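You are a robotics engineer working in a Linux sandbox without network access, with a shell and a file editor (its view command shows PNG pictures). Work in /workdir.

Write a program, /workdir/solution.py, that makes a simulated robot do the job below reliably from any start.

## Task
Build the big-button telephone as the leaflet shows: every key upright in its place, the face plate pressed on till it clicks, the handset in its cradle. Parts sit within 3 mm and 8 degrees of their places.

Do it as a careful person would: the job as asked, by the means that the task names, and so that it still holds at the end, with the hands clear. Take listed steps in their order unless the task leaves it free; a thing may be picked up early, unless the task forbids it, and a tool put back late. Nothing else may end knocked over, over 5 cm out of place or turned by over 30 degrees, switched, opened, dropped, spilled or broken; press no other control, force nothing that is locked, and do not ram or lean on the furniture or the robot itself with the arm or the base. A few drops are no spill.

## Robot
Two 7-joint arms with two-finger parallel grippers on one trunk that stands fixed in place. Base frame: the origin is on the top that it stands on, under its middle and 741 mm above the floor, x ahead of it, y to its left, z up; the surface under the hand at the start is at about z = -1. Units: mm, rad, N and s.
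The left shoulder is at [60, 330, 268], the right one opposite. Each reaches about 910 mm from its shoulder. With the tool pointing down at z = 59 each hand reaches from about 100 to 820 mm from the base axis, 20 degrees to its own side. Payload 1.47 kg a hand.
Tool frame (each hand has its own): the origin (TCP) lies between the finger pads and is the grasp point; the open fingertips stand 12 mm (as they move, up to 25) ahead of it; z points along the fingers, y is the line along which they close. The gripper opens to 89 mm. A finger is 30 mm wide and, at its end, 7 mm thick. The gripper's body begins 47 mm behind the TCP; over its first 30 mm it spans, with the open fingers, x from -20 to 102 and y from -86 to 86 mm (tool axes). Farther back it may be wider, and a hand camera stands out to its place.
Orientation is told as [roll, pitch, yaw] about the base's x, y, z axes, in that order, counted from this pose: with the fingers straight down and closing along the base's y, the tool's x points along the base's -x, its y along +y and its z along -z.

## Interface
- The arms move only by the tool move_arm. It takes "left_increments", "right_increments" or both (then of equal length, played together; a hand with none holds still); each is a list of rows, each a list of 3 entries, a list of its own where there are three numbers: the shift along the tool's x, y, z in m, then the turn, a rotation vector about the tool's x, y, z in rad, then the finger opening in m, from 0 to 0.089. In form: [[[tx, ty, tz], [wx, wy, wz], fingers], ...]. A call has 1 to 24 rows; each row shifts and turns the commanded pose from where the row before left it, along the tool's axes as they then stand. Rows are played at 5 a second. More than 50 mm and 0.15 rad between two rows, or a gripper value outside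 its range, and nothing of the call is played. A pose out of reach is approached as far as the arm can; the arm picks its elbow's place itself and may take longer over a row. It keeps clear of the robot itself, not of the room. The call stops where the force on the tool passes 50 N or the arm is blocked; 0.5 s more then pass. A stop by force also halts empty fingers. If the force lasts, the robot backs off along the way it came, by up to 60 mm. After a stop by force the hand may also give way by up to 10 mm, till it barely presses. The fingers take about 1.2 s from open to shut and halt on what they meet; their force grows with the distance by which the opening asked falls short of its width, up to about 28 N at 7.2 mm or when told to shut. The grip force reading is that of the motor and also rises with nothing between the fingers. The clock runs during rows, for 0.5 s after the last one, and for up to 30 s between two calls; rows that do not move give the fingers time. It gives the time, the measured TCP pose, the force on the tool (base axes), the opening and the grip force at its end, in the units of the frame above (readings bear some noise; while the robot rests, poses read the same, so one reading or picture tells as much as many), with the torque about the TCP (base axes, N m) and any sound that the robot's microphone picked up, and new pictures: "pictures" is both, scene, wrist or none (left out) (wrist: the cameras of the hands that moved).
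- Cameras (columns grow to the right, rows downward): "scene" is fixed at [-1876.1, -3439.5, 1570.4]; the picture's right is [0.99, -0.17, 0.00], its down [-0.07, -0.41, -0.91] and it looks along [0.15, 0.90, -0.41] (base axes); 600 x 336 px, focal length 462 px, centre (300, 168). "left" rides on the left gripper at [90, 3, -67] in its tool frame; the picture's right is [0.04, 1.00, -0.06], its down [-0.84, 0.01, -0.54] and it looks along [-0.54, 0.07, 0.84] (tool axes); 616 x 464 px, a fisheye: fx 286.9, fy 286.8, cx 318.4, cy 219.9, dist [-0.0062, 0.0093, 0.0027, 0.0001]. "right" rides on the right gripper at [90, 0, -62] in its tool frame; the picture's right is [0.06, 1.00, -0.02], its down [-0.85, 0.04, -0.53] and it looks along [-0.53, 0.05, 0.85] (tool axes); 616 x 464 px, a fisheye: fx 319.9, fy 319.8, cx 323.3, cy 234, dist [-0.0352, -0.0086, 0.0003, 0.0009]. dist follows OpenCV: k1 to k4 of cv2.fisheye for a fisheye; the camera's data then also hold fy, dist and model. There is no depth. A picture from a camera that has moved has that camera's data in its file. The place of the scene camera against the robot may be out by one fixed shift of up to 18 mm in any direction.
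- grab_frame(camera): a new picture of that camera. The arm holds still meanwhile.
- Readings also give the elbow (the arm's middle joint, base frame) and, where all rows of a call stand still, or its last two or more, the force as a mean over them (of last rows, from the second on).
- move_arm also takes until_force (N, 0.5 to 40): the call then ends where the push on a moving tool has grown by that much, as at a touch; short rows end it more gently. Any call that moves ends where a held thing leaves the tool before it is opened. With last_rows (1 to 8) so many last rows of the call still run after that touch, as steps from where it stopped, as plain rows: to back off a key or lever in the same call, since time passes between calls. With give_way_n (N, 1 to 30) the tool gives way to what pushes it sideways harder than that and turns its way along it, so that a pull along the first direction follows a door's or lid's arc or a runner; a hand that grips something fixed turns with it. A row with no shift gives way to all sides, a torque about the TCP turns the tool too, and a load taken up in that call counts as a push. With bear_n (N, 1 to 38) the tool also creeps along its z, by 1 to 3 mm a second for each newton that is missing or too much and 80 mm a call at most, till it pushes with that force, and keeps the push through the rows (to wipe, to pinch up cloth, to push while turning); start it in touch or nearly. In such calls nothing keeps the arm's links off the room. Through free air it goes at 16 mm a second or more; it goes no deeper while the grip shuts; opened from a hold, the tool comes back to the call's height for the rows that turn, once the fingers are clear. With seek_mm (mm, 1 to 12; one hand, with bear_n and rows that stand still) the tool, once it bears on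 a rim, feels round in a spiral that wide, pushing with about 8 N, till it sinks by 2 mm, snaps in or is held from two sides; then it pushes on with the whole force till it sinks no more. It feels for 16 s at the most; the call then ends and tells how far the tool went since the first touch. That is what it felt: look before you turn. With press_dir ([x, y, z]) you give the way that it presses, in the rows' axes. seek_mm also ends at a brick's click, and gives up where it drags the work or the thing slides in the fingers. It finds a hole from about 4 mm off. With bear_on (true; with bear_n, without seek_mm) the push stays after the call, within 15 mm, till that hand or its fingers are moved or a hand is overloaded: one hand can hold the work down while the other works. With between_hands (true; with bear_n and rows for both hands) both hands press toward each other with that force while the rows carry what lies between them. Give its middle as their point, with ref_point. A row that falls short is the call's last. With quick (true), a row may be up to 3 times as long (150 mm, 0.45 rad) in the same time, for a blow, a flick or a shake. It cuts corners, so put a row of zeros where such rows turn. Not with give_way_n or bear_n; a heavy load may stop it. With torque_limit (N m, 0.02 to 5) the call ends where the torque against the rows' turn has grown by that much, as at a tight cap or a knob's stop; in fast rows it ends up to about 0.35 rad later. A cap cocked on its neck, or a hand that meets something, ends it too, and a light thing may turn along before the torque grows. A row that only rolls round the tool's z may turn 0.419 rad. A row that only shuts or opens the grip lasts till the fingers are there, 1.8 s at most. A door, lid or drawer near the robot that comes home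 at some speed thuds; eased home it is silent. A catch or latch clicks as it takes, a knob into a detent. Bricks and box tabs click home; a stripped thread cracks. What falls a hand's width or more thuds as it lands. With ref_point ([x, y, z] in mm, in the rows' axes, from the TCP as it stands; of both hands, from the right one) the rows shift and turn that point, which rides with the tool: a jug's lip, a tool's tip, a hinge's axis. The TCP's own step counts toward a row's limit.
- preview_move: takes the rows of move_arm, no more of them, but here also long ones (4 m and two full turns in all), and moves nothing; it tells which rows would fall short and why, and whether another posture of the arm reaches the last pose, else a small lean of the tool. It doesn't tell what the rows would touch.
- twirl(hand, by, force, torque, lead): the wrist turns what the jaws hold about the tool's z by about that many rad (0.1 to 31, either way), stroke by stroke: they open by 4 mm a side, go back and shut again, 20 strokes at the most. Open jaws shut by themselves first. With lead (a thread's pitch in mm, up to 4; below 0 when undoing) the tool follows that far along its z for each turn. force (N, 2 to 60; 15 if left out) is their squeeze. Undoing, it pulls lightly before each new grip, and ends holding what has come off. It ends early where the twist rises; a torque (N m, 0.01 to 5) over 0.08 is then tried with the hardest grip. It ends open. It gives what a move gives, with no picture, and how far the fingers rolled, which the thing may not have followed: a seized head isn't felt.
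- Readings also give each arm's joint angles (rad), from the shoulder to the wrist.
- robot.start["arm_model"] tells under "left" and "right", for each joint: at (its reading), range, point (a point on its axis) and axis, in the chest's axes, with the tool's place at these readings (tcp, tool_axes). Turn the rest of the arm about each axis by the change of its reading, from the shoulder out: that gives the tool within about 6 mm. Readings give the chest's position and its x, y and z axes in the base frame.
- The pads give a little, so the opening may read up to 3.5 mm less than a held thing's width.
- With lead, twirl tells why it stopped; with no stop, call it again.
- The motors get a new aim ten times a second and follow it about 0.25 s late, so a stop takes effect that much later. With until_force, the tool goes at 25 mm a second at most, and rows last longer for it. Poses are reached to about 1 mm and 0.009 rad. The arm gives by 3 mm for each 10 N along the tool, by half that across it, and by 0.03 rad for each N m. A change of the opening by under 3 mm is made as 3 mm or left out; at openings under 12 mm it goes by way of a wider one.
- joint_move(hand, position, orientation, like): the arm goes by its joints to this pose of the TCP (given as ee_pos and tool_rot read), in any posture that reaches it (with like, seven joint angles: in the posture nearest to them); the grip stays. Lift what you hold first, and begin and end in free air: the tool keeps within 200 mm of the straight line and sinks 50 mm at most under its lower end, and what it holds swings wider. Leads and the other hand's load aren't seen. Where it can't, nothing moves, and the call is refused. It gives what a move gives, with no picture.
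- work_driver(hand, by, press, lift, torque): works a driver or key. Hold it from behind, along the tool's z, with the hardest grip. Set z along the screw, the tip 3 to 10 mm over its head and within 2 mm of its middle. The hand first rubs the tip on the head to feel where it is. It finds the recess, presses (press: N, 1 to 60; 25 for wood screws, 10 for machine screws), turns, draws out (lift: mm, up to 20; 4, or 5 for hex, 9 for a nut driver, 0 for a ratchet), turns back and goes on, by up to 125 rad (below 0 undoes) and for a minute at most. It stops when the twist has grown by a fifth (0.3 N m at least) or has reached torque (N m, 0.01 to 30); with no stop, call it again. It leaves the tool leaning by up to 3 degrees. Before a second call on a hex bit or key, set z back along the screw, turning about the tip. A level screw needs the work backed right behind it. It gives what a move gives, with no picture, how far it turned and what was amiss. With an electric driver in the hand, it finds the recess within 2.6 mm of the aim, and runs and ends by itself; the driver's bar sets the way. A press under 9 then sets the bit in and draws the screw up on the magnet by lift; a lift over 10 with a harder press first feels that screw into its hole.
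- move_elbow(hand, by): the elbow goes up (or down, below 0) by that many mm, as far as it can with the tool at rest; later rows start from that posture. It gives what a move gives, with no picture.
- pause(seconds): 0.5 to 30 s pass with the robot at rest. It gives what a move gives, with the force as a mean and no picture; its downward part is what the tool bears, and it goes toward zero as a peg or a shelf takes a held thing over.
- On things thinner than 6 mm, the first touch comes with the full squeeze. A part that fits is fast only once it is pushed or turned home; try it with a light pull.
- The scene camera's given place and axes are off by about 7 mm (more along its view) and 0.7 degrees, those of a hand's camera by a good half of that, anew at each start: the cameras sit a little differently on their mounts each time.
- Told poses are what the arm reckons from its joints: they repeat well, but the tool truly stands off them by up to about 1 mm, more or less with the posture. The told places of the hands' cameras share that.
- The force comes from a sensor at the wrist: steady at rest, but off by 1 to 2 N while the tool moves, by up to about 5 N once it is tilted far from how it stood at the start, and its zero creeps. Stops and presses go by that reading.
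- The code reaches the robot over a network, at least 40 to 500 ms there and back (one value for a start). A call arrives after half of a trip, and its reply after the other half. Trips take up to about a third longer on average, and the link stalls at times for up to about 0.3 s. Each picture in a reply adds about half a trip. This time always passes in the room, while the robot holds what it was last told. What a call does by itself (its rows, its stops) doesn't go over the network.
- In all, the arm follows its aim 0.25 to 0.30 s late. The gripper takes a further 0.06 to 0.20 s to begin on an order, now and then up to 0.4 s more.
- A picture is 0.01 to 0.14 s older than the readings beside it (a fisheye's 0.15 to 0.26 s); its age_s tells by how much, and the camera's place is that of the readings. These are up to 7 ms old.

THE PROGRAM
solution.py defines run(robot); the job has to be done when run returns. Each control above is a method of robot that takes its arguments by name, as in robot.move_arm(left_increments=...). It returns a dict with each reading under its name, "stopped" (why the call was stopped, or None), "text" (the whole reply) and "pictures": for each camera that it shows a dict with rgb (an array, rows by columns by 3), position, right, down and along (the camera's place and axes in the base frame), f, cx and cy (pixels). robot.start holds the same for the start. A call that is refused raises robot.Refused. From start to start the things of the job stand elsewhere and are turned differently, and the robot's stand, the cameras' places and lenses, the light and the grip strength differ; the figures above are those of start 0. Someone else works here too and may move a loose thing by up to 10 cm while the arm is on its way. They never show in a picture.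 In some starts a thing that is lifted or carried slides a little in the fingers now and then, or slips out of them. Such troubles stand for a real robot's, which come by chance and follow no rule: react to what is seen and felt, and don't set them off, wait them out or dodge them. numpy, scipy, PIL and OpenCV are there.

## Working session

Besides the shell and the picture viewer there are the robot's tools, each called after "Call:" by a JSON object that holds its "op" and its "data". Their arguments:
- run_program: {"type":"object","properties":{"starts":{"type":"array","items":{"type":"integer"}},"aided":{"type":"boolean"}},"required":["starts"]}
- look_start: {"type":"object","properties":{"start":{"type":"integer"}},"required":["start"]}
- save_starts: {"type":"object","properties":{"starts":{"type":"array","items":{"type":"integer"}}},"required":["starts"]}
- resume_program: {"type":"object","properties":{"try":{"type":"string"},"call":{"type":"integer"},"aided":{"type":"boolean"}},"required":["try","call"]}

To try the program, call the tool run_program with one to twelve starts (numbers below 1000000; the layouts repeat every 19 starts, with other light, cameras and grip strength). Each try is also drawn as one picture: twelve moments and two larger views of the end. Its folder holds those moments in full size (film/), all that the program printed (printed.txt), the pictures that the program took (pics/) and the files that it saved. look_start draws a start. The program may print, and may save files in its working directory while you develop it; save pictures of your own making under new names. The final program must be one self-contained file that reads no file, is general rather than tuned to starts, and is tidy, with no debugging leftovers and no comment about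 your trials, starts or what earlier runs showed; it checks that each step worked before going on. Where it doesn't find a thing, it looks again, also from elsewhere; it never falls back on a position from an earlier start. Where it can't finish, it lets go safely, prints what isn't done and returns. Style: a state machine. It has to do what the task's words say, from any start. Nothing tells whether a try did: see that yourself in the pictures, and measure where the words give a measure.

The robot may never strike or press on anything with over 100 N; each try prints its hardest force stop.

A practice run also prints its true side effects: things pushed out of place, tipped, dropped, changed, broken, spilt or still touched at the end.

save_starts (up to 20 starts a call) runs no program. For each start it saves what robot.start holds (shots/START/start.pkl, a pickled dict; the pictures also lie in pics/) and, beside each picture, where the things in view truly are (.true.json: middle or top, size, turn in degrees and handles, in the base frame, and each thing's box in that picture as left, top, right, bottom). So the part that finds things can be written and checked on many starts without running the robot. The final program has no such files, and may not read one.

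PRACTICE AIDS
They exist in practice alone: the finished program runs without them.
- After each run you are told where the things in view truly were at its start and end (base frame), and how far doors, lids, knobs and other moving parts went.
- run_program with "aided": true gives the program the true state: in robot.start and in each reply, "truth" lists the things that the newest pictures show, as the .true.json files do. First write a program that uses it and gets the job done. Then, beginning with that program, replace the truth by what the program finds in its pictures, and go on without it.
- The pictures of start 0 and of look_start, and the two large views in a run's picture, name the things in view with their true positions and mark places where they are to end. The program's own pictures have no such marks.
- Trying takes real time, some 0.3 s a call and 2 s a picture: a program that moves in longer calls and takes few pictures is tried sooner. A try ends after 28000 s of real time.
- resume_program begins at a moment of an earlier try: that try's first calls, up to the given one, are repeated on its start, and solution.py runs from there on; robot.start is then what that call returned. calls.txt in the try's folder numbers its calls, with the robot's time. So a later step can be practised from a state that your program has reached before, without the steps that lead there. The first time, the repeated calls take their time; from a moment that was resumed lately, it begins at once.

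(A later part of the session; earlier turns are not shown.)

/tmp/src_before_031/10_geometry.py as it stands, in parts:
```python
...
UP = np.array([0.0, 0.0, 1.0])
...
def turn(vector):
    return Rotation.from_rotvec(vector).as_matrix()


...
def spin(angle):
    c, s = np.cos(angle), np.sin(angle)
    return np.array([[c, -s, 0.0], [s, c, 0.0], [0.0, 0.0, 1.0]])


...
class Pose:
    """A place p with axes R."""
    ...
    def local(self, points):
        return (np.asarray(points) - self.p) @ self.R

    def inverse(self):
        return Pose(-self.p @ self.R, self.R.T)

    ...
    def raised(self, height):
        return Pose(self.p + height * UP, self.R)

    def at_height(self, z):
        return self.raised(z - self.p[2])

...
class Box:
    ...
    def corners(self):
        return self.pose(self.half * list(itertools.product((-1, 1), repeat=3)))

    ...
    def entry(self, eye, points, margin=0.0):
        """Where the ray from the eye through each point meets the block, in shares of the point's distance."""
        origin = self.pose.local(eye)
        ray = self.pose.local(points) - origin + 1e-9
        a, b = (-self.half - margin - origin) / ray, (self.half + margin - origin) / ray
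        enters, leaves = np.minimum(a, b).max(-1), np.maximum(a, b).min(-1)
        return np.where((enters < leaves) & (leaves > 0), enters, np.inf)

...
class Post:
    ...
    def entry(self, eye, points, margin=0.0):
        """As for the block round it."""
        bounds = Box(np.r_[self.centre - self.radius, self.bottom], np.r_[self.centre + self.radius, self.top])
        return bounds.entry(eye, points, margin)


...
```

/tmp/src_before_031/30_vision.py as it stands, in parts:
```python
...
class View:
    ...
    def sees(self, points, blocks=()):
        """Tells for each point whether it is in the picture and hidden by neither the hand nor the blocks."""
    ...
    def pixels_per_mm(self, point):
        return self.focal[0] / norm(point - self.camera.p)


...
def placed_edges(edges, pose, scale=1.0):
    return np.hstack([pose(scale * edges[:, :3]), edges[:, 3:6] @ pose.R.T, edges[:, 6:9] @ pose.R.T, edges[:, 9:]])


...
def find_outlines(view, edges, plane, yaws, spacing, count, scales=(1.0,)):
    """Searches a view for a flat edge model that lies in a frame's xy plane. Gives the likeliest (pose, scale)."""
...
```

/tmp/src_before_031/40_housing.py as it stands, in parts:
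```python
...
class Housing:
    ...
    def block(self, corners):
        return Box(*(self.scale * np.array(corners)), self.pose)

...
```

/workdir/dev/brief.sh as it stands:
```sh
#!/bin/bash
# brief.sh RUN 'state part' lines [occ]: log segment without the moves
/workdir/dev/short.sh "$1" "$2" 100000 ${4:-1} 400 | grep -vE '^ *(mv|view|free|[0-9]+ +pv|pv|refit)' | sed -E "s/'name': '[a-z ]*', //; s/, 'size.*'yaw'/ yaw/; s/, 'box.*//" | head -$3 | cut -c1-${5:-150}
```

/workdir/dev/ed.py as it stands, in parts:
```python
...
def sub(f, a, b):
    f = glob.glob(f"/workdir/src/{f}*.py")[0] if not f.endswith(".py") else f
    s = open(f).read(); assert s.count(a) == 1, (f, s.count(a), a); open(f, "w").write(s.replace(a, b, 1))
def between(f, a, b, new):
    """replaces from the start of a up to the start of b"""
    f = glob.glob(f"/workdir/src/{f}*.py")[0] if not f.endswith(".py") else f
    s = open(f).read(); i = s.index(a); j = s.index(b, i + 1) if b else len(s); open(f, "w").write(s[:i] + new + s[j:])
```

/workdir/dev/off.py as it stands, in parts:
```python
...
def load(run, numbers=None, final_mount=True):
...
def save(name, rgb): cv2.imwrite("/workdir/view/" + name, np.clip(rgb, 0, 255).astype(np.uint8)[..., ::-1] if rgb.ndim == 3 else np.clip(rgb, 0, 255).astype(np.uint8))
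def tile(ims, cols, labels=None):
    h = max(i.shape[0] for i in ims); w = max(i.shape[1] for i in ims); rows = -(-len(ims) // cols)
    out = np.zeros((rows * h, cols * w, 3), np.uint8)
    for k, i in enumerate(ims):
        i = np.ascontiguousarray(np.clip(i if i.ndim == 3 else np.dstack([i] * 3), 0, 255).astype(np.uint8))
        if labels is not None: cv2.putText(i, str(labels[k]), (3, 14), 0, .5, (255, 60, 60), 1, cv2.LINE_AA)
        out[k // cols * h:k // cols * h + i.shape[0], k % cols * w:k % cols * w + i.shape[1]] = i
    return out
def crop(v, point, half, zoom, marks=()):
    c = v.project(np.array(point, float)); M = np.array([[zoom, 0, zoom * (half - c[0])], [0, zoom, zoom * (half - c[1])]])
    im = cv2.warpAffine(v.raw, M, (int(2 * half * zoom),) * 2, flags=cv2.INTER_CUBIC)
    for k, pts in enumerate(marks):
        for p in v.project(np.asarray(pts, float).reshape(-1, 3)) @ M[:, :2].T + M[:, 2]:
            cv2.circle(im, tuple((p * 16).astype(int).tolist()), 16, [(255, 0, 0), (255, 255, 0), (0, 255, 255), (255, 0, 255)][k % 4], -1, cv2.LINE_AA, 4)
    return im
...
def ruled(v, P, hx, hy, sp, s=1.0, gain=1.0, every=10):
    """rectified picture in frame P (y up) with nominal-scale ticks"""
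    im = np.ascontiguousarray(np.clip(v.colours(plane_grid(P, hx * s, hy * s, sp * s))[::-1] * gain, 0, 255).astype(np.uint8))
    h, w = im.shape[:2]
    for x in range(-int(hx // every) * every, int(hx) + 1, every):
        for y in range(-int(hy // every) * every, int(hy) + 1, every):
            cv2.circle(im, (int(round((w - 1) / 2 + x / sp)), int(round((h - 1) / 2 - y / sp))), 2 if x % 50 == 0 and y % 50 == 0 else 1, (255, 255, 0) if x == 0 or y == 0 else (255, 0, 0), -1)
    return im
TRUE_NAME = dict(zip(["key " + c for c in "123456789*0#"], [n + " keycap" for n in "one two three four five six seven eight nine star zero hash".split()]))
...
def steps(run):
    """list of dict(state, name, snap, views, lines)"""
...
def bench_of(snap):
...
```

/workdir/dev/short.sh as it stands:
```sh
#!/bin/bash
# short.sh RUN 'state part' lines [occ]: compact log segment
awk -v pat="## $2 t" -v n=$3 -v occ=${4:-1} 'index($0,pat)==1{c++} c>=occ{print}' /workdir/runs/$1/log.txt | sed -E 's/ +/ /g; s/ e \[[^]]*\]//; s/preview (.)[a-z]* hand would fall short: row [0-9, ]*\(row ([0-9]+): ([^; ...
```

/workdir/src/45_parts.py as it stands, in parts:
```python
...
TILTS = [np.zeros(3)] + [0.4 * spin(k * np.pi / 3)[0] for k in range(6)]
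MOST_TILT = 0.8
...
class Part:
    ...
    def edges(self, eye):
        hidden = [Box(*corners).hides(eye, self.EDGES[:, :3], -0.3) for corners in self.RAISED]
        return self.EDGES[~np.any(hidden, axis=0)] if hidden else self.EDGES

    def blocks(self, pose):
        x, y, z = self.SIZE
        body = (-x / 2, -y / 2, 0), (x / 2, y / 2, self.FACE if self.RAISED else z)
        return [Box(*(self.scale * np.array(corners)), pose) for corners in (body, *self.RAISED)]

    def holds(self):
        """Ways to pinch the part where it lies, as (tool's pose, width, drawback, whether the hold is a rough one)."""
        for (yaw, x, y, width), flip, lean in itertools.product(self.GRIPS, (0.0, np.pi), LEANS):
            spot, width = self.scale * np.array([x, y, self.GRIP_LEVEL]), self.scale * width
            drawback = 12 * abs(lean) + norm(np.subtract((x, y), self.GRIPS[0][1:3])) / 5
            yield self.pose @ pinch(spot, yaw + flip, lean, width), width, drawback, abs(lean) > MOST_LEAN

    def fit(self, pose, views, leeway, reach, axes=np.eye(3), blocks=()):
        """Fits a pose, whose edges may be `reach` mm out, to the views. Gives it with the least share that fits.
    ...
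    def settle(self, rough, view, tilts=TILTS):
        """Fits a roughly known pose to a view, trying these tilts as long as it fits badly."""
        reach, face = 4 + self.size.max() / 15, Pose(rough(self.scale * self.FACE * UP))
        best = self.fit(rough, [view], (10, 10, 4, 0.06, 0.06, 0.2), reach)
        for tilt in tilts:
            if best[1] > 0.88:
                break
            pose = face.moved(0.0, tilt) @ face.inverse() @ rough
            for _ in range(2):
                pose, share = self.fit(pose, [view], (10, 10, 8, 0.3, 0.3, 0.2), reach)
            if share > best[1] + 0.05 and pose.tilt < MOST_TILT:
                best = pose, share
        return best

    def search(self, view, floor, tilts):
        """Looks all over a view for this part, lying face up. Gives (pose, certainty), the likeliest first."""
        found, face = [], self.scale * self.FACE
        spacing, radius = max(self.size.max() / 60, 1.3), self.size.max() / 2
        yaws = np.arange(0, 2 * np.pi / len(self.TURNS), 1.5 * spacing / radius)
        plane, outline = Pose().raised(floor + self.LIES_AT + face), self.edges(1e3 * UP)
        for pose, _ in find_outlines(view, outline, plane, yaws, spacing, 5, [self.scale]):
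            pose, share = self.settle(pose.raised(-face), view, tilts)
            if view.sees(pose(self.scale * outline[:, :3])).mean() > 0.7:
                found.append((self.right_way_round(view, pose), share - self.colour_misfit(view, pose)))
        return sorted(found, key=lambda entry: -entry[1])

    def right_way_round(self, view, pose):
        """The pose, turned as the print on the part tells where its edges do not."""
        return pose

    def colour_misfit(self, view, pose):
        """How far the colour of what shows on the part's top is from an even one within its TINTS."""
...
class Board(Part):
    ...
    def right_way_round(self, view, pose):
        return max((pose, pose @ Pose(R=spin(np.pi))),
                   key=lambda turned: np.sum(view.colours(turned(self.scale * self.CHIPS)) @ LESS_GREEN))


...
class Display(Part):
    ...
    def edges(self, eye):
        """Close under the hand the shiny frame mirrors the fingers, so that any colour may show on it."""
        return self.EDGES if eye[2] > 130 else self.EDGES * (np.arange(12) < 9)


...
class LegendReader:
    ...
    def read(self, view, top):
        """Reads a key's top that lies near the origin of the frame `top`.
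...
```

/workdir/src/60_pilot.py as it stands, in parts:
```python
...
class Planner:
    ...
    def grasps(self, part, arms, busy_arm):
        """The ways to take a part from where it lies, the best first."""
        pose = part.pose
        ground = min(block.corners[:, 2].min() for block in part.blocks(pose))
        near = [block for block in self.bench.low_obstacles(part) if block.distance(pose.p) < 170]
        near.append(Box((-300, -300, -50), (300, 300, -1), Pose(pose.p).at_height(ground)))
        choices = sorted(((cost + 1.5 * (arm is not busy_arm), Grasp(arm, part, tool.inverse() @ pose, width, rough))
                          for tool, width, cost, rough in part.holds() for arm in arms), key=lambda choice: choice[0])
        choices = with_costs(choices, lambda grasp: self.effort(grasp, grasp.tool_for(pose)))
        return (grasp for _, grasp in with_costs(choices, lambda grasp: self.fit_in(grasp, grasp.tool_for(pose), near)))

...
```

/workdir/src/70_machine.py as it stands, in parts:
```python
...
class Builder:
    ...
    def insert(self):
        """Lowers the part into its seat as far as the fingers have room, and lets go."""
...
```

Call:
{"op": "run_program", "data": {"starts": [46,47,48,49,51,53], "aided": true}}

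```text
start 46: the program ran to its end; ended at 754 s after 396 calls; force stops 0; side effects: none; picture: runs/031_start46/film.png
truly, at the start (base frame, mm): telephone circuit board middle [445.0, -142.0, 17.0], turned 110.0 degrees; display module middle [387.0, -373.0, 15.0], turned -4.0 degrees; speaker capsule middle [505.0, 292.0, 11.0], turned 37.0 degrees; one keycap middle [260.0, -343.0, 13.0], turned 109.0 degrees; two keycap middle [474.0, 49.0, 13.0], turned 23.0 degrees; three keycap middle [195.0, -178.0, 13.0], turned -33.0 degrees; four keycap middle [343.0, -83.0, 13.0], turned -151.0 degrees; five keycap middle [312.0, -307.0, 13.0], turned 166.0 degrees; seven keycap middle [420.0, -329.0, 13.0], turned 65.0 degrees; eight keycap middle [458.0, -35.0, 13.0], turned 71.0 degrees; star keycap middle [217.0, -282.0, 13.0], turned -31.0 degrees; zero keycap middle [475.0, 110.0, 13.0], turned -8.0 degrees; hash keycap middle [163.0, -220.0, 5.0], turned 111.0 degrees; cordless handset middle [386.0, 417.0, 26.0], turned -104.0 degrees; face plate middle [342.0, 273.0, 21.0], turned -93.0 degrees; telephone leaflet middle [652.0, 18.0, 124.0], turned -96.0 degrees
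truly, at the end (base frame, mm): display module middle [390.0, 38.0, 26.0], turned 85.0 degrees; speaker capsule middle [346.0, 140.0, 32.0], turned -4.0 degrees; one keycap middle [260.0, -343.0, 13.0], turned 109.0 degrees; two keycap middle [474.0, 49.0, 13.0], turned 23.0 degrees; three keycap middle [195.0, -178.0, 13.0], turned -33.0 degrees; four keycap middle [343.0, -83.0, 13.0], turned -151.0 degrees; five keycap middle [312.0, -307.0, 13.0], turned 166.0 degrees; six keycap middle [97.0, -166.0, 5.0], turned -131.0 degrees; seven keycap middle [420.0, -329.0, 13.0], turned 65.0 degrees; eight keycap middle [458.0, -35.0, 13.0], turned 71.0 degrees; nine keycap middle [82.0, -44.0, 5.0], turned 111.0 degrees; zero keycap middle [475.0, 110.0, 13.0], turned -8.0 degrees; hash keycap middle [163.0, -220.0, 5.0], turned 111.0 degrees; cordless handset middle [357.0, 201.0, 32.0], turned -99.0 degrees; face plate middle [337.0, 42.0, 35.0], turned -95.0 degrees; price card middle [575.0, -671.0, 159.0], turned -109.0 degrees

start 47: the program ran to its end; ended at 650 s after 312 calls; force stops 0; side effects: none; picture: runs/031_start47/film.png
truly, at the start (base frame, mm): telephone circuit board middle [450.0, -131.0, 11.0], turned 82.0 degrees; display module middle [440.0, -241.0, 8.0], turned 128.0 degrees; speaker capsule middle [497.0, 305.0, 5.0], turned -159.0 degrees; one keycap middle [517.0, -387.0, -1.0], turned -155.0 degrees; two keycap middle [241.0, -309.0, 6.0], turned -114.0 degrees; three keycap middle [453.0, 4.0, 6.0], turned -14.0 degrees; four keycap middle [88.0, -193.0, -1.0], turned -160.0 degrees; five keycap middle [183.0, -58.0, 6.0], turned -46.0 degrees; six keycap middle [280.0, -358.0, 6.0], turned 138.0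 degrees; seven keycap middle [301.0, -157.0, 6.0], turned 116.0 degrees; eight keycap middle [366.0, -78.0, 6.0], turned -116.0 degrees; nine keycap middle [210.0, -165.0, 6.0], turned -54.0 degrees; star keycap middle [468.0, 74.0, 6.0], turned -129.0 degrees; zero keycap middle [89.0, -145.0, -1.0], turned -154.0 degrees; hash keycap middle [311.0, -326.0, 6.0], turned -39.0 degrees; cordless handset middle [296.0, 485.0, 16.0], turned -67.0 degrees
truly, at the end (base frame, mm): display module middle [366.0, 46.0, 19.0], turned 91.0 degrees; speaker capsule middle [370.0, 182.0, 16.0], turned 179.0 degrees; one keycap middle [517.0, -387.0, -1.0], turned -155.0 degrees; two keycap middle [241.0, -309.0, 6.0], turned -114.0 degrees; three keycap middle [453.0, 4.0, 6.0], turned -14.0 degrees; four keycap middle [88.0, -193.0, -1.0], turned -160.0 degrees; five keycap middle [183.0, -58.0, 6.0], turned -46.0 degrees; six keycap middle [280.0, -358.0, 6.0], turned 138.0 degrees; seven keycap middle [301.0, -157.0, 6.0], turned 116.0 degrees; eight keycap middle [366.0, -78.0, 6.0], turned -116.0 degrees; nine keycap middle [210.0, -165.0, 6.0], turned -54.0 degrees; star keycap middle [468.0, 74.0, 6.0], turned -129.0 degrees; hash keycap middle [311.0, -326.0, 6.0], turned -39.0 degrees; cordless handset middle [312.0, 144.0, 32.0], turned -90.0 degrees; face plate middle [312.0, 46.0, 28.0], turned -90.0 degrees; price card middle [626.0, -699.0, 153.0], turned -86.0 degrees

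start 48: the program ran to its end; ended at 676 s after 346 calls; force stops 0; side effects: none; picture: runs/031_start48/film.png
truly, at the start (base frame, mm): telephone circuit board middle [487.0, -116.0, 13.0], turned 96.0 degrees; display module middle [353.0, -270.0, 10.0], turned -47.0 degrees; speaker capsule middle [502.0, 353.0, 7.0], turned -45.0 degrees; one keycap middle [336.0, -335.0, 9.0], turned -144.0 degrees; two keycap middle [506.0, 32.0, 9.0], turned 71.0 degrees; three keycap middle [376.0, -131.0, 9.0], turned 5.0 degrees; four keycap middle [266.0, -119.0, 9.0], turned -176.0 degrees; five keycap middle [552.0, -250.0, 1.0], turned -175.0 degrees; six keycap middle [269.0, -159.0, 9.0], turned -103.0 degrees; seven keycap middle [292.0, -335.0, 9.0], turned 151.0 degrees; eight keycap middle [478.0, 91.0, 9.0], turned 16.0 degrees; nine keycap middle [292.0, -79.0, 9.0], turned 146.0 degrees; star keycap middle [362.0, -66.0, 9.0], turned 95.0 degrees; zero keycap middle [198.0, -125.0, 6.0], turned -147.0 degrees; hash keycap middle [241.0, -289.0, 9.0], turned -42.0 degrees; cordless handset middle [414.0, 438.0, 22.0], turned -92.0 degrees
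truly, at the end (base frame, mm): display module middle [395.0, 78.0, 22.0], turned 90.0 degrees; speaker capsule middle [340.0, 179.0, 28.0], turned -62.0 degrees; one keycap middle [336.0, -335.0, 9.0], turned -144.0 degrees; two keycap middle [506.0, 32.0, 9.0], turned 71.0 degrees; three keycap middle [376.0, -131.0, 9.0], turned 5.0 degrees; four keycap middle [266.0, -119.0, 9.0], turned -176.0 degrees; five keycap middle [552.0, -250.0, 1.0], turned -175.0 degrees; six keycap middle [269.0, -159.0, 9.0], turned -103.0 degrees; seven keycap middle [292.0, -335.0, 9.0], turned 151.0 degrees; eight keycap middle [478.0, 91.0, 9.0], turned 16.0 degrees; nine keycap middle [292.0, -79.0, 9.0], turned 146.0 degrees; star keycap middle [362.0, -66.0, 9.0], turned 95.0 degrees; zero keycap middle [198.0, -125.0, 6.0], turned -147.0 degrees; hash keycap middle [241.0, -289.0, 9.0], turned -42.0 degrees; cordless handset middle [339.0, 179.0, 35.0], turned -89.0 degrees; face plate middle [341.0, 77.0, 31.0], turned -90.0 degrees

start 49: the program ran to its end; ended at 617 s after 341 calls; force stops 0; side effects: none; picture: runs/031_start49/film.png
truly, at the start (base frame, mm): telephone circuit board middle [437.0, -189.0, 11.0], turned -98.0 degrees; display module middle [356.0, -283.0, 8.0], turned 164.0 degrees; speaker capsule middle [481.0, 294.0, 5.0], turned -105.0 degrees; one keycap middle [268.0, -378.0, 7.0], turned 56.0 degrees; two keycap middle [195.0, -192.0, 7.0], turned 66.0 degrees; three keycap middle [273.0, -105.0, 7.0], turned 53.0 degrees; four keycap middle [478.0, 16.0, 7.0], turned -140.0 degrees; five keycap middle [505.0, -262.0, 4.0], turned -141.0 degrees; six keycap middle [284.0, -153.0, 7.0], turned 129.0 degrees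; seven keycap middle [397.0, -390.0, 7.0], turned 113.0 degrees; eight keycap middle [258.0, -245.0, 7.0], turned -60.0 degrees; nine keycap middle [329.0, -182.0, 7.0], turned 151.0 degrees; star keycap middle [476.0, -45.0, 7.0], turned -73.0 degrees; zero keycap middle [192.0, -393.0, 7.0], turned 120.0 degrees; hash keycap middle [184.0, -318.0, 7.0], turned -135.0 degrees; cordless handset middle [317.0, 374.0, 20.0], turned -77.0 degrees
truly, at the end (base frame, mm): display module middle [365.0, 12.0, 20.0], turned 90.0 degrees; speaker capsule middle [311.0, 113.0, 26.0], turned -31.0 degrees; one keycap middle [269.0, -378.0, 7.0], turned 56.0 degrees; two keycap middle [195.0, -192.0, 7.0], turned 66.0 degrees; three keycap middle [273.0, -105.0, 7.0], turned 53.0 degrees; four keycap middle [478.0, 16.0, 7.0], turned -140.0 degrees; five keycap middle [505.0, -262.0, 4.0], turned -141.0 degrees; six keycap middle [284.0, -153.0, 7.0], turned 129.0 degrees; seven keycap middle [397.0, -390.0, 7.0], turned 113.0 degrees; eight keycap middle [258.0, -245.0, 7.0], turned -60.0 degrees; nine keycap middle [329.0, -182.0, 7.0], turned 151.0 degrees; star keycap middle [476.0, -45.0, 7.0], turned -73.0 degrees; zero keycap middle [192.0, -393.0, 7.0], turned 120.0 degrees; hash keycap middle [184.0, -318.0, 7.0], turned -135.0 degrees; cordless handset middle [311.0, 112.0, 33.0], turned -91.0 degrees; face plate middle [310.0, 13.0, 29.0], turned -90.0 degrees

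start 51: the program ran to its end; ended at 402 s after 202 calls; force stops 0; side effects: none; picture: runs/031_start51/film.png
truly, at the start (base frame, mm): telephone circuit board middle [496.0, -189.0, 14.0], turned 88.0 degrees; display module middle [470.0, -320.0, 11.0], turned 108.0 degrees; speaker capsule middle [213.0, -321.0, 7.0], turned -26.0 degrees; one keycap middle [271.0, -307.0, 9.0], turned -14.0 degrees; two keycap middle [414.0, -153.0, 9.0], turned 33.0 degrees; three keycap middle [488.0, -57.0, 9.0], turned 77.0 degrees; four keycap middle [210.0, -382.0, 9.0], turned -149.0 degrees; five keycap middle [240.0, -143.0, 9.0], turned -36.0 degrees; six keycap middle [544.0, 278.0, 9.0], turned -180.0 degrees; seven keycap middle [453.0, -93.0, 9.0], turned -51.0 degrees; eight keycap middle [298.0, -386.0, 9.0], turned -143.0 degrees; nine keycap middle [425.0, -210.0, 9.0], turned 35.0 degrees; star keycap middle [437.0, -362.0, 9.0], turned 85.0 degrees; zero keycap middle [382.0, -181.0, 9.0], turned -130.0 degrees; hash keycap middle [286.0, -172.0, 9.0], turned -79.0 degrees; cordless handset middle [356.0, 381.0, 22.0], turned -88.0 degrees
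truly, at the end (base frame, mm): display module middle [406.0, 7.0, 23.0], turned 87.0 degrees; speaker capsule middle [354.0, 114.0, 29.0], turned 33.0 degrees; one keycap middle [271.0, -307.0, 9.0], turned -14.0 degrees; two keycap middle [414.0, -153.0, 9.0], turned 33.0 degrees; three keycap middle [488.0, -57.0, 9.0], turned 77.0 degrees; four keycap middle [210.0, -382.0, 9.0], turned -149.0 degrees; five keycap middle [240.0, -143.0, 9.0], turned -36.0 degrees; six keycap middle [544.0, 278.0, 9.0], turned -180.0 degrees; seven keycap middle [453.0, -93.0, 9.0], turned -51.0 degrees; eight keycap middle [298.0, -386.0, 9.0], turned -143.0 degrees; nine keycap middle [425.0, -210.0, 9.0], turned 35.0 degrees; star keycap middle [437.0, -362.0, 9.0], turned 85.0 degrees; zero keycap middle [382.0, -181.0, 9.0], turned -130.0 degrees; hash keycap middle [286.0, -172.0, 9.0], turned -79.0 degrees; cordless handset middle [359.0, 330.0, 22.0], turned 81.0 degrees; face plate middle [350.0, 10.0, 32.0], turned -93.0 degrees

start 53: the program ran to its end; ended at 506 s after 277 calls; force stops 0; side effects: none; picture: runs/031_start53/film.png
truly, at the start (base frame, mm): telephone circuit board middle [467.0, -31.0, 10.0], turned 82.0 degrees; display module middle [384.0, -201.0, 7.0], turned -10.0 degrees; speaker capsule middle [458.0, 444.0, 4.0], turned 44.0 degrees; one keycap middle [272.0, -152.0, 5.0], turned -17.0 degrees; two keycap middle [349.0, -23.0, 5.0], turned -157.0 degrees; three keycap middle [449.0, 102.0, 5.0], turned 175.0 degrees; four keycap middle [170.0, -74.0, 1.0], turned -109.0 degrees; five keycap middle [240.0, -214.0, 5.0], turned 104.0 degrees; six keycap middle [400.0, -148.0, 5.0], turned -94.0 degrees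; seven keycap middle [167.0, -217.0, -3.0], turned 69.0 degrees; eight keycap middle [411.0, -2.0, 5.0], turned 0.0 degrees; nine keycap middle [173.0, 79.0, 1.0], turned -107.0 degrees; star keycap middle [398.0, 38.0, 5.0], turned -49.0 degrees; hash keycap middle [322.0, -232.0, 5.0], turned -38.0 degrees; cordless handset middle [426.0, 530.0, 18.0], turned 105.0 degrees; face plate middle [204.0, 506.0, 9.0], turned -157.0 degrees
truly, at the end (base frame, mm): display module middle [377.0, 165.0, 18.0], turned 89.0 degrees; speaker capsule middle [366.0, 340.0, 4.0], turned -45.0 degrees; one keycap middle [272.0, -152.0, 5.0], turned -17.0 degrees; two keycap middle [349.0, -23.0, 5.0], turned -157.0 degrees; three keycap middle [449.0, 102.0, 5.0], turned 175.0 degrees; four keycap middle [170.0, -74.0, 1.0], turned -109.0 degrees; five keycap middle [240.0, -214.0, 5.0], turned 104.0 degrees; six keycap middle [400.0, -148.0, 5.0], turned -94.0 degrees; seven keycap middle [167.0, -217.0, -3.0], turned 69.0 degrees; eight keycap middle [411.0, -2.0, 5.0], turned 0.0 degrees; nine keycap middle [172.0, 79.0, 1.0], turned -106.0 degrees; star keycap middle [398.0, 38.0, 5.0], turned -49.0 degrees; zero keycap middle [67.0, -124.0, -3.0], turned -18.0 degrees; hash keycap middle [322.0, -232.0, 5.0], turned -38.0 degrees; cordless handset middle [322.0, 267.0, 32.0], turned 89.0 degrees; face plate middle [321.0, 166.0, 28.0], turned -91.0 degrees
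```

```bash
cd /workdir && cat > dev/dsum.sh <<'EOF'
#!/bin/bash
for d in /workdir/runs/$1; do echo "=== $(basename $d)"; grep -E "^[a-zA-Z]|DROP|GAVE" $d/log.txt | grep -vE "^Not done|practice drop" | sed -E 's/ +/ /g; s/\.( |\])/\1/g; s/\[[^]]*\] -> //; s/circuit //; s/face //' | cut -c1-110 | uniq -c | sed -E 's/^ *1 //; s/^ *([0-9]+) /\1x /' | awk '/^ DROP/{printf "\n%s", substr($0,7); next} {sub(/^[a-z]+, /,""); printf " | %s", $0} END{print ""}' | grep -v '^$'; done
EOF
chmod +x dev/dsum.sh; dev/dsum.sh '031*'
```

```text
=== 031_start46
0 board [ 1 -0 4] tilt 0
0 speaker [-5 6 9] tilt 10
4 speaker [1 0 5] tilt 0
0 display [22 -1 13] tilt 170 | SKIPPED display 170
3 plate [ 0 4 17] tilt 9
0 plate [-2 -0 17] tilt 9 | 2x plate, press: it is not home
3 plate [ 2 1 17] tilt 9 | insert: it does not go in | align: stopped in row 5 (right hand): the held thing left the tool; the commanded pose is now the measu | 2x plate, insert: it does not go in
1 handset [-62 5 12] tilt 69 | SKIPPED handset 69
=== 031_start47
0 board [1 1 4] tilt 0
1 speaker [-52 55 -15] tilt 0
1 speaker [-40 53 -4] tilt 61 | SKIPPED speaker 61
1 display [60 10 17] tilt 0
3 display [ 1 -1 8] tilt 0
0 plate [ 5 -0 12] tilt 5
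3 plate [-0 1 9] tilt 0 | inspect: not where it was
3 handset [-68 -1 10] tilt 12
1 handset [-67 -2 6] tilt 0
4 handset [-1 -1 19] tilt 0
=== 031_start48
1 board [21 7 16] tilt 0
1 board [22 6 16] tilt 0
0 board [-1 1 4] tilt 0
1 speaker [ 0 -1 4] tilt 0
0 display [-1 -1 8] tilt 0
1 plate [-7 -0 12] tilt 4
1 plate [-0 -0 9] tilt 0
1 handset [-67 -4 6] tilt 0
4 handset [-4 -1 19] tilt 0
1 handset [-7 0 24] tilt 13
5 handset [-5 -1 19] tilt 0
=== 031_start49
4 board [-1 2 6] tilt 0
3 speaker [-2 38 7] tilt 0
1 speaker [ 0 48 5] tilt 20
0 speaker [-5 47 5] tilt 21
5 speaker [ 34 130 -14] tilt 0
4 display [-1 2 10] tilt 0
0 plate [-52 -0 21] tilt 3
3 plate [ 0 1 11] tilt 0
1 handset [-69 1 8] tilt 0
4 handset [ 1 1 21] tilt 0 | press: it is not home
=== 031_start51
4 board [-1 0 5] tilt 0
1 speaker [158 -34 5] tilt 0
3 speaker [ 0 -0 5] tilt 0
4 display [ 1 -1 9] tilt 0
4 plate [-1 0 9] tilt 0 | inspect: not where it was
0 handset [-216 -6 6] tilt 176 | SKIPPED handset 176
=== 031_start53
0 board [0 1 5] tilt 0
1 speaker [-74 40 -16] tilt 180 | SKIPPED speaker 180
4 display [ 0 -1 8] tilt 0
0 plate [-14 -1 18] tilt 3
0 plate [ 1 -1 9] tilt 0 | inspect: not where it was
0 handset [-116 25 11] tilt 3
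1 handset [-67 1 17] tilt 13
3 handset [-64 5 18] tilt 16
5 handset [-118 53 10] tilt 11
```

```bash
cd /workdir && export OMP_NUM_THREADS=1 OPENBLAS_NUM_THREADS=1; cat > /tmp/lk.py <<'EOF'
import sys; sys.path.insert(0, "/workdir/dev")
from off import *
ims, labels = [], []
for run, name, half in (("031_start46", "display", 45), ("031_start47", "speaker", 32), ("031_start53", "speaker", 32), ("031_start46", "handset", 105), ("031_start51", "handset", 105)):
    lines = open(f"/workdir/runs/{run}/log.txt").read().split("SKIPPED " + name)[0]
    ns = [int(x) for x in re.findall(r"      view (\d+)", lines)][-3:]
    V = load(run, ns)
    for n in ns:
        v = V[n]; c = np.array(v.truth[TRUE_NAME[name]]["centre"]); h = half * v.pixels_per_mm(c)
        ims.append(crop(v, c, h, 130 / h)); labels.append(f"{run[-2:]} {n}")
ims = [ims[3 * j + i] for i in range(3) for j in range(5)]; labels = [labels[3 * j + i] for i in range(3) for j in range(5)]
save("a.png", tile(ims, 5, labels))
EOF
python3 /tmp/lk.py; dev/brief.sh 031_start46 'align face plate' 70 2 170 | grep -vE "^## (regroup|inspect)|note|grasp"
```

```text
## align face plate t352.6
 DROP 0 face plate [336. 41. 49.] -> [-2. -0. 17.] tilt 9
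face plate, align: practice drop
## search face plate t356.9
 inspect 0.92 (336.8, 44.1, 37.8) yaw -97.8 tilt 8.9
## press face plate t366.8
 press [12.6 11.8] [-1.4 0.2 10.4] False
face plate, press: it is not home
 inspect 0.93 (336.6, 43.5, 36.5) yaw -96.6 tilt 9.6
## press face plate t399.0
 press [11.9 11.4 10.5 10.2 9.3 8.5] [-0.1 0.5 36.7] False
face plate, press: it is not home
 inspect 0.86 (333.2, 46.6, 35.9) yaw -95.7 tilt 8.4
## pick face plate t435.0
 pick 0.84 (333.0, 45.8, 35.7) yaw -95.8 tilt 8.4 TRUE-est [-0.1 1. 0.5] yaw -0 tilt 9
## align face plate t453.5
 DROP 3 face plate [336. 42. 48.] -> [ 2. 1. 17.] tilt 9
face plate, align: practice drop
## search face plate t457.9
 inspect 0.92 (338.2, 38.4, 36.5) yaw -96.3 tilt 9.5
## pick face plate t472.1
 pick 0.89 (338.0, 38.9, 36.4) yaw -96.3 tilt 9.6 TRUE-est [-0.1 -0.2 -0.2] yaw 0 tilt 9
## align face plate t491.2
 hold 0.82 d [-0.21 -0.42 1. ] deg [ 0.37 -0.19 0.06] TRUE-est [ 0.3 -0.2 0.5] yaw 0 tilt 1
## insert face plate t493.3
 over [ 0.52 -0.09 16.64] [-0.1 -0.19 0.05] entry 12.7 rest 0.0
 height 14.3 [-0.5 -0.1 -0.5]
 height after push 13.7 [-0.5 0.3 4.1] [ 1.02 -1.01 13.73]
 height after seek 13.2 [-1.8 1.4 6.3] [ 0.92 0.89 13.23]
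face plate, insert: it does not go in
## set_aside face plate t521.2
 inspect 0.96 (408.2, -196.4, 12.3) yaw -94.9 tilt 5.4
## pick face plate t546.8
 pick 0.87 (408.5, -196.5, 12.5) yaw -94.9 tilt 5.3 TRUE-est [-0.4 -0.8 -1.3] yaw -0 tilt 5
## align face plate t562.0
face plate, align: stopped in row 5 (right hand): the held thing left the tool; the commanded pose is now the measured one
## search face plate t563.6
 inspect 0.99 (397.3, -154.5, 15.1) yaw -93.9 tilt 6.6
## pick face plate t572.6
 pick 0.89 (397.3, -154.5, 15.1) yaw -93.9 tilt 6.6 TRUE-est [-0.1 -0.6 -1. ] yaw -0 tilt 6
## align face plate t588.0
 hold 0.82 d [-0.57 0.59 1.07] deg [-0.42 -0.01 0.11] TRUE-est [ 0.8 -0.3 -0.6] yaw 0 tilt 0
## insert face plate t590.9
 over [-0.03 -0.17 16.91] [-0.13 0.16 0.19] entry 12.7 rest 0.0
```

View /workdir/view/a.png

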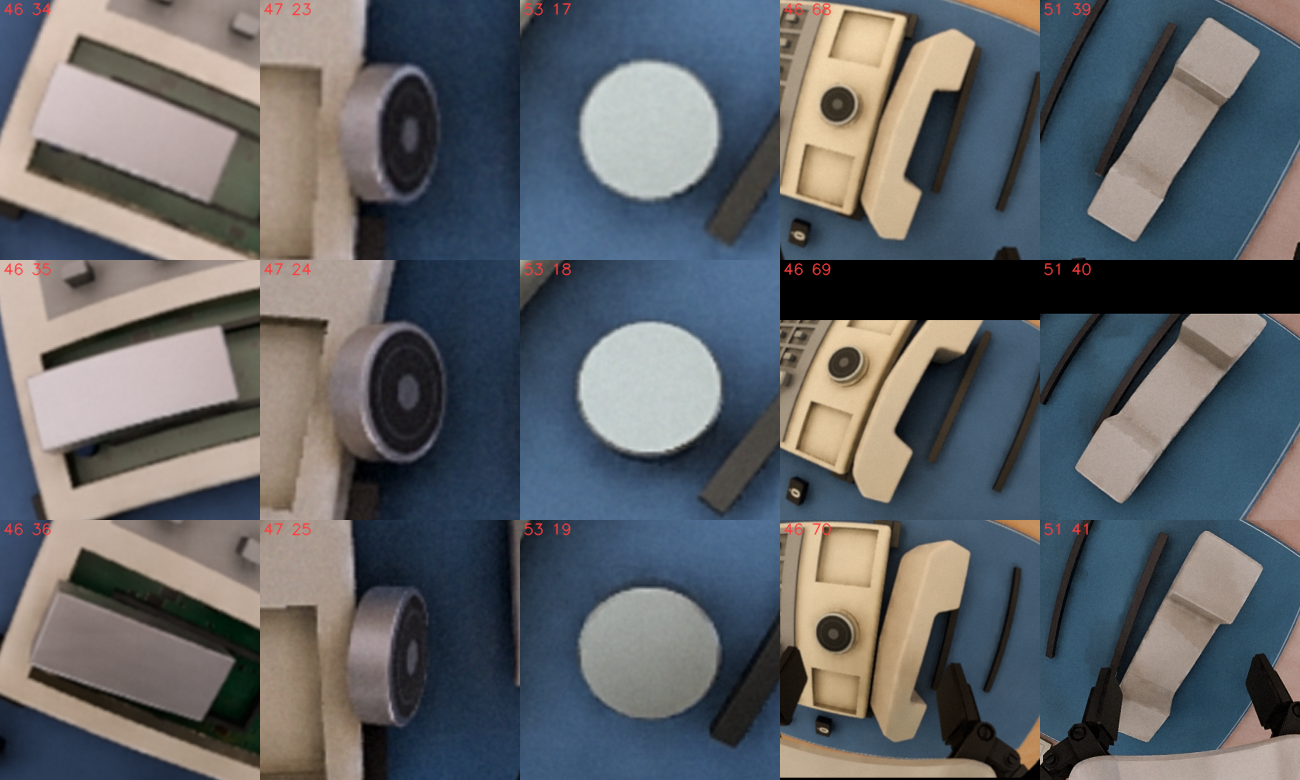

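```bash
cd /workdir && export OMP_NUM_THREADS=1 OPENBLAS_NUM_THREADS=1; cp -r src /tmp/src_031; PYTHONPATH=dev python3 - <<'EOF'
from ed import *
between("45", "    def search(self, view, floor, tilts):", "    def right_way_round", '''    def search(self, view, floor, tilts, rest=Pose()):
        """Looks all over a view for this part, lying as in `rest`. Gives (pose, certainty), the likeliest first."""
        found, outline = [], placed_edges(self.edges(rest.local(1e3 * UP)), rest, self.scale)
        face = np.median(outline[:, 2])
        spacing, radius = max(self.size.max() / 60, 1.3), self.size.max() / 2
        yaws = np.arange(0, 2 * np.pi / (1 if rest.tilt else len(self.TURNS)), 1.5 * spacing / radius)
        plane = Pose().raised(floor + self.LIES_AT + face - self.lowest(rest))
        for pose, _ in find_outlines(view, outline, plane, yaws, spacing, 5):
            pose, share = self.settle(pose.raised(-face) @ rest, view, tilts)
            if view.sees(pose(rest.local(outline[:, :3]))).mean() > 0.7:
                found.append((self.right_way_round(view, pose), share - self.colour_misfit(view, pose)))
        return sorted(found, key=lambda entry: -entry[1])

''')
sub("45", "            if share > best[1] + 0.05 and pose.tilt < MOST_TILT:", "            if share > best[1] + 0.05 and (pose @ rough.inverse()).tilt < MOST_TILT:")
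sub("45", '''    def holds(self):
        """Ways to pinch''', '''    def lowest(self, pose):
        return self.blocks(pose)[0].corners[:, 2].min()

    def holds(self):
        """Ways to pinch''')
sub("60", "        ground = min(block.corners[:, 2].min() for block in part.blocks(pose))\n", "")
sub("60", "Pose(pose.p).at_height(ground)))", "Pose(pose.p).at_height(part.lowest(pose))))")
EOF
grep -n "def tilt" -B1 -A4 src/10_geometry.py; grep -n "def __init__" -A4 src/10_geometry.py | head -8
cat > /tmp/arch.py <<'EOF'
import sys; sys.path.insert(0, "/workdir/dev")
from off import *
ims = []
for run, ns, roll in (("031_start46", [68, 69, 70], np.pi / 2), ("031_start51", [39, 40, 41], np.pi)):
    V = list(load(run, ns).values()); B, _ = bench_of(steps(run)[-1]["snap"]); p = B.parts[-1]; p.TINTS = None
    found = p.search(V[0], B.housing.floor, TILTS, Pose(R=turn((0, roll, 0))))
    print([(str(a), round(b, 2)) for a, b in found[:3]])
    pose = found[0][0]
    for _ in range(3): pose, share = p.fit(pose, V, (5, 5, 6, .2, .2, .1), 6.)
    print(pose, share, pose(p.size * UP / 2), V[0].truth["cordless handset"]["centre"])
    side = np.sign(pose.R[2, 0])
    P = pose @ Pose((23 * side * p.scale, 0, 0), np.array([[0, 1, 0], [0, 0, 1], [1, 0, 0.]]).T) if roll < 2 else pose @ Pose(R=spin(np.pi / 2))
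    for v in V[:2]: ims.append(ruled(v, P, 100, 45, .3, p.scale))
save("a.png", tile(ims, 2))
EOF
python3 /tmp/arch.py
```

```text
87-    @property
88:    def tilt(self):
89-        return np.arccos(np.clip(self.R[2, 2], -1, 1))
90-
91-
92-class Box:
54:    def __init__(self, p=(0.0, 0.0, 0.0), R=np.eye(3)):
55-        self.p, self.R = np.array(p, float), np.array(R, float)
56-
57-    def __matmul__(self, other):
58-        return Pose(self.p + self.R @ other.p, self.R @ other.R)
--
95:    def __init__(self, low, high, pose=Pose()):
96-        low, high = np.array(low, float), np.array(high, float)
[('(360.1, 218.0, 24.7) yaw -99.2 tilt 69.2', np.float64(0.99)), ('(359.9, 218.0, 24.4) yaw -98.9 tilt 68.9', np.float64(0.98)), ('(359.9, 218.0, 24.4) yaw -98.9 tilt 68.9', np.float64(0.98))]
(360.1, 218.4, 24.2) yaw -98.7 tilt 68.8 0.9694656488549618 [357.42 200.46  31.28] [357.0, 201.0, 32.0]
[('(360.9, 329.7, 41.8) yaw 79.3 tilt 176.4', np.float64(1.0)), ('(361.1, 329.6, 41.8) yaw -104.6 tilt 176.1', np.float64(1.0)), ('(355.9, 141.8, 42.4) yaw 88.3 tilt 150.6', np.float64(0.83))]
(361.2, 330.1, 42.0) yaw 83.9 tilt 176.2 0.9908256880733946 [359.83 330.3   21.4 ] [359.0, 330.0, 22.0]
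```

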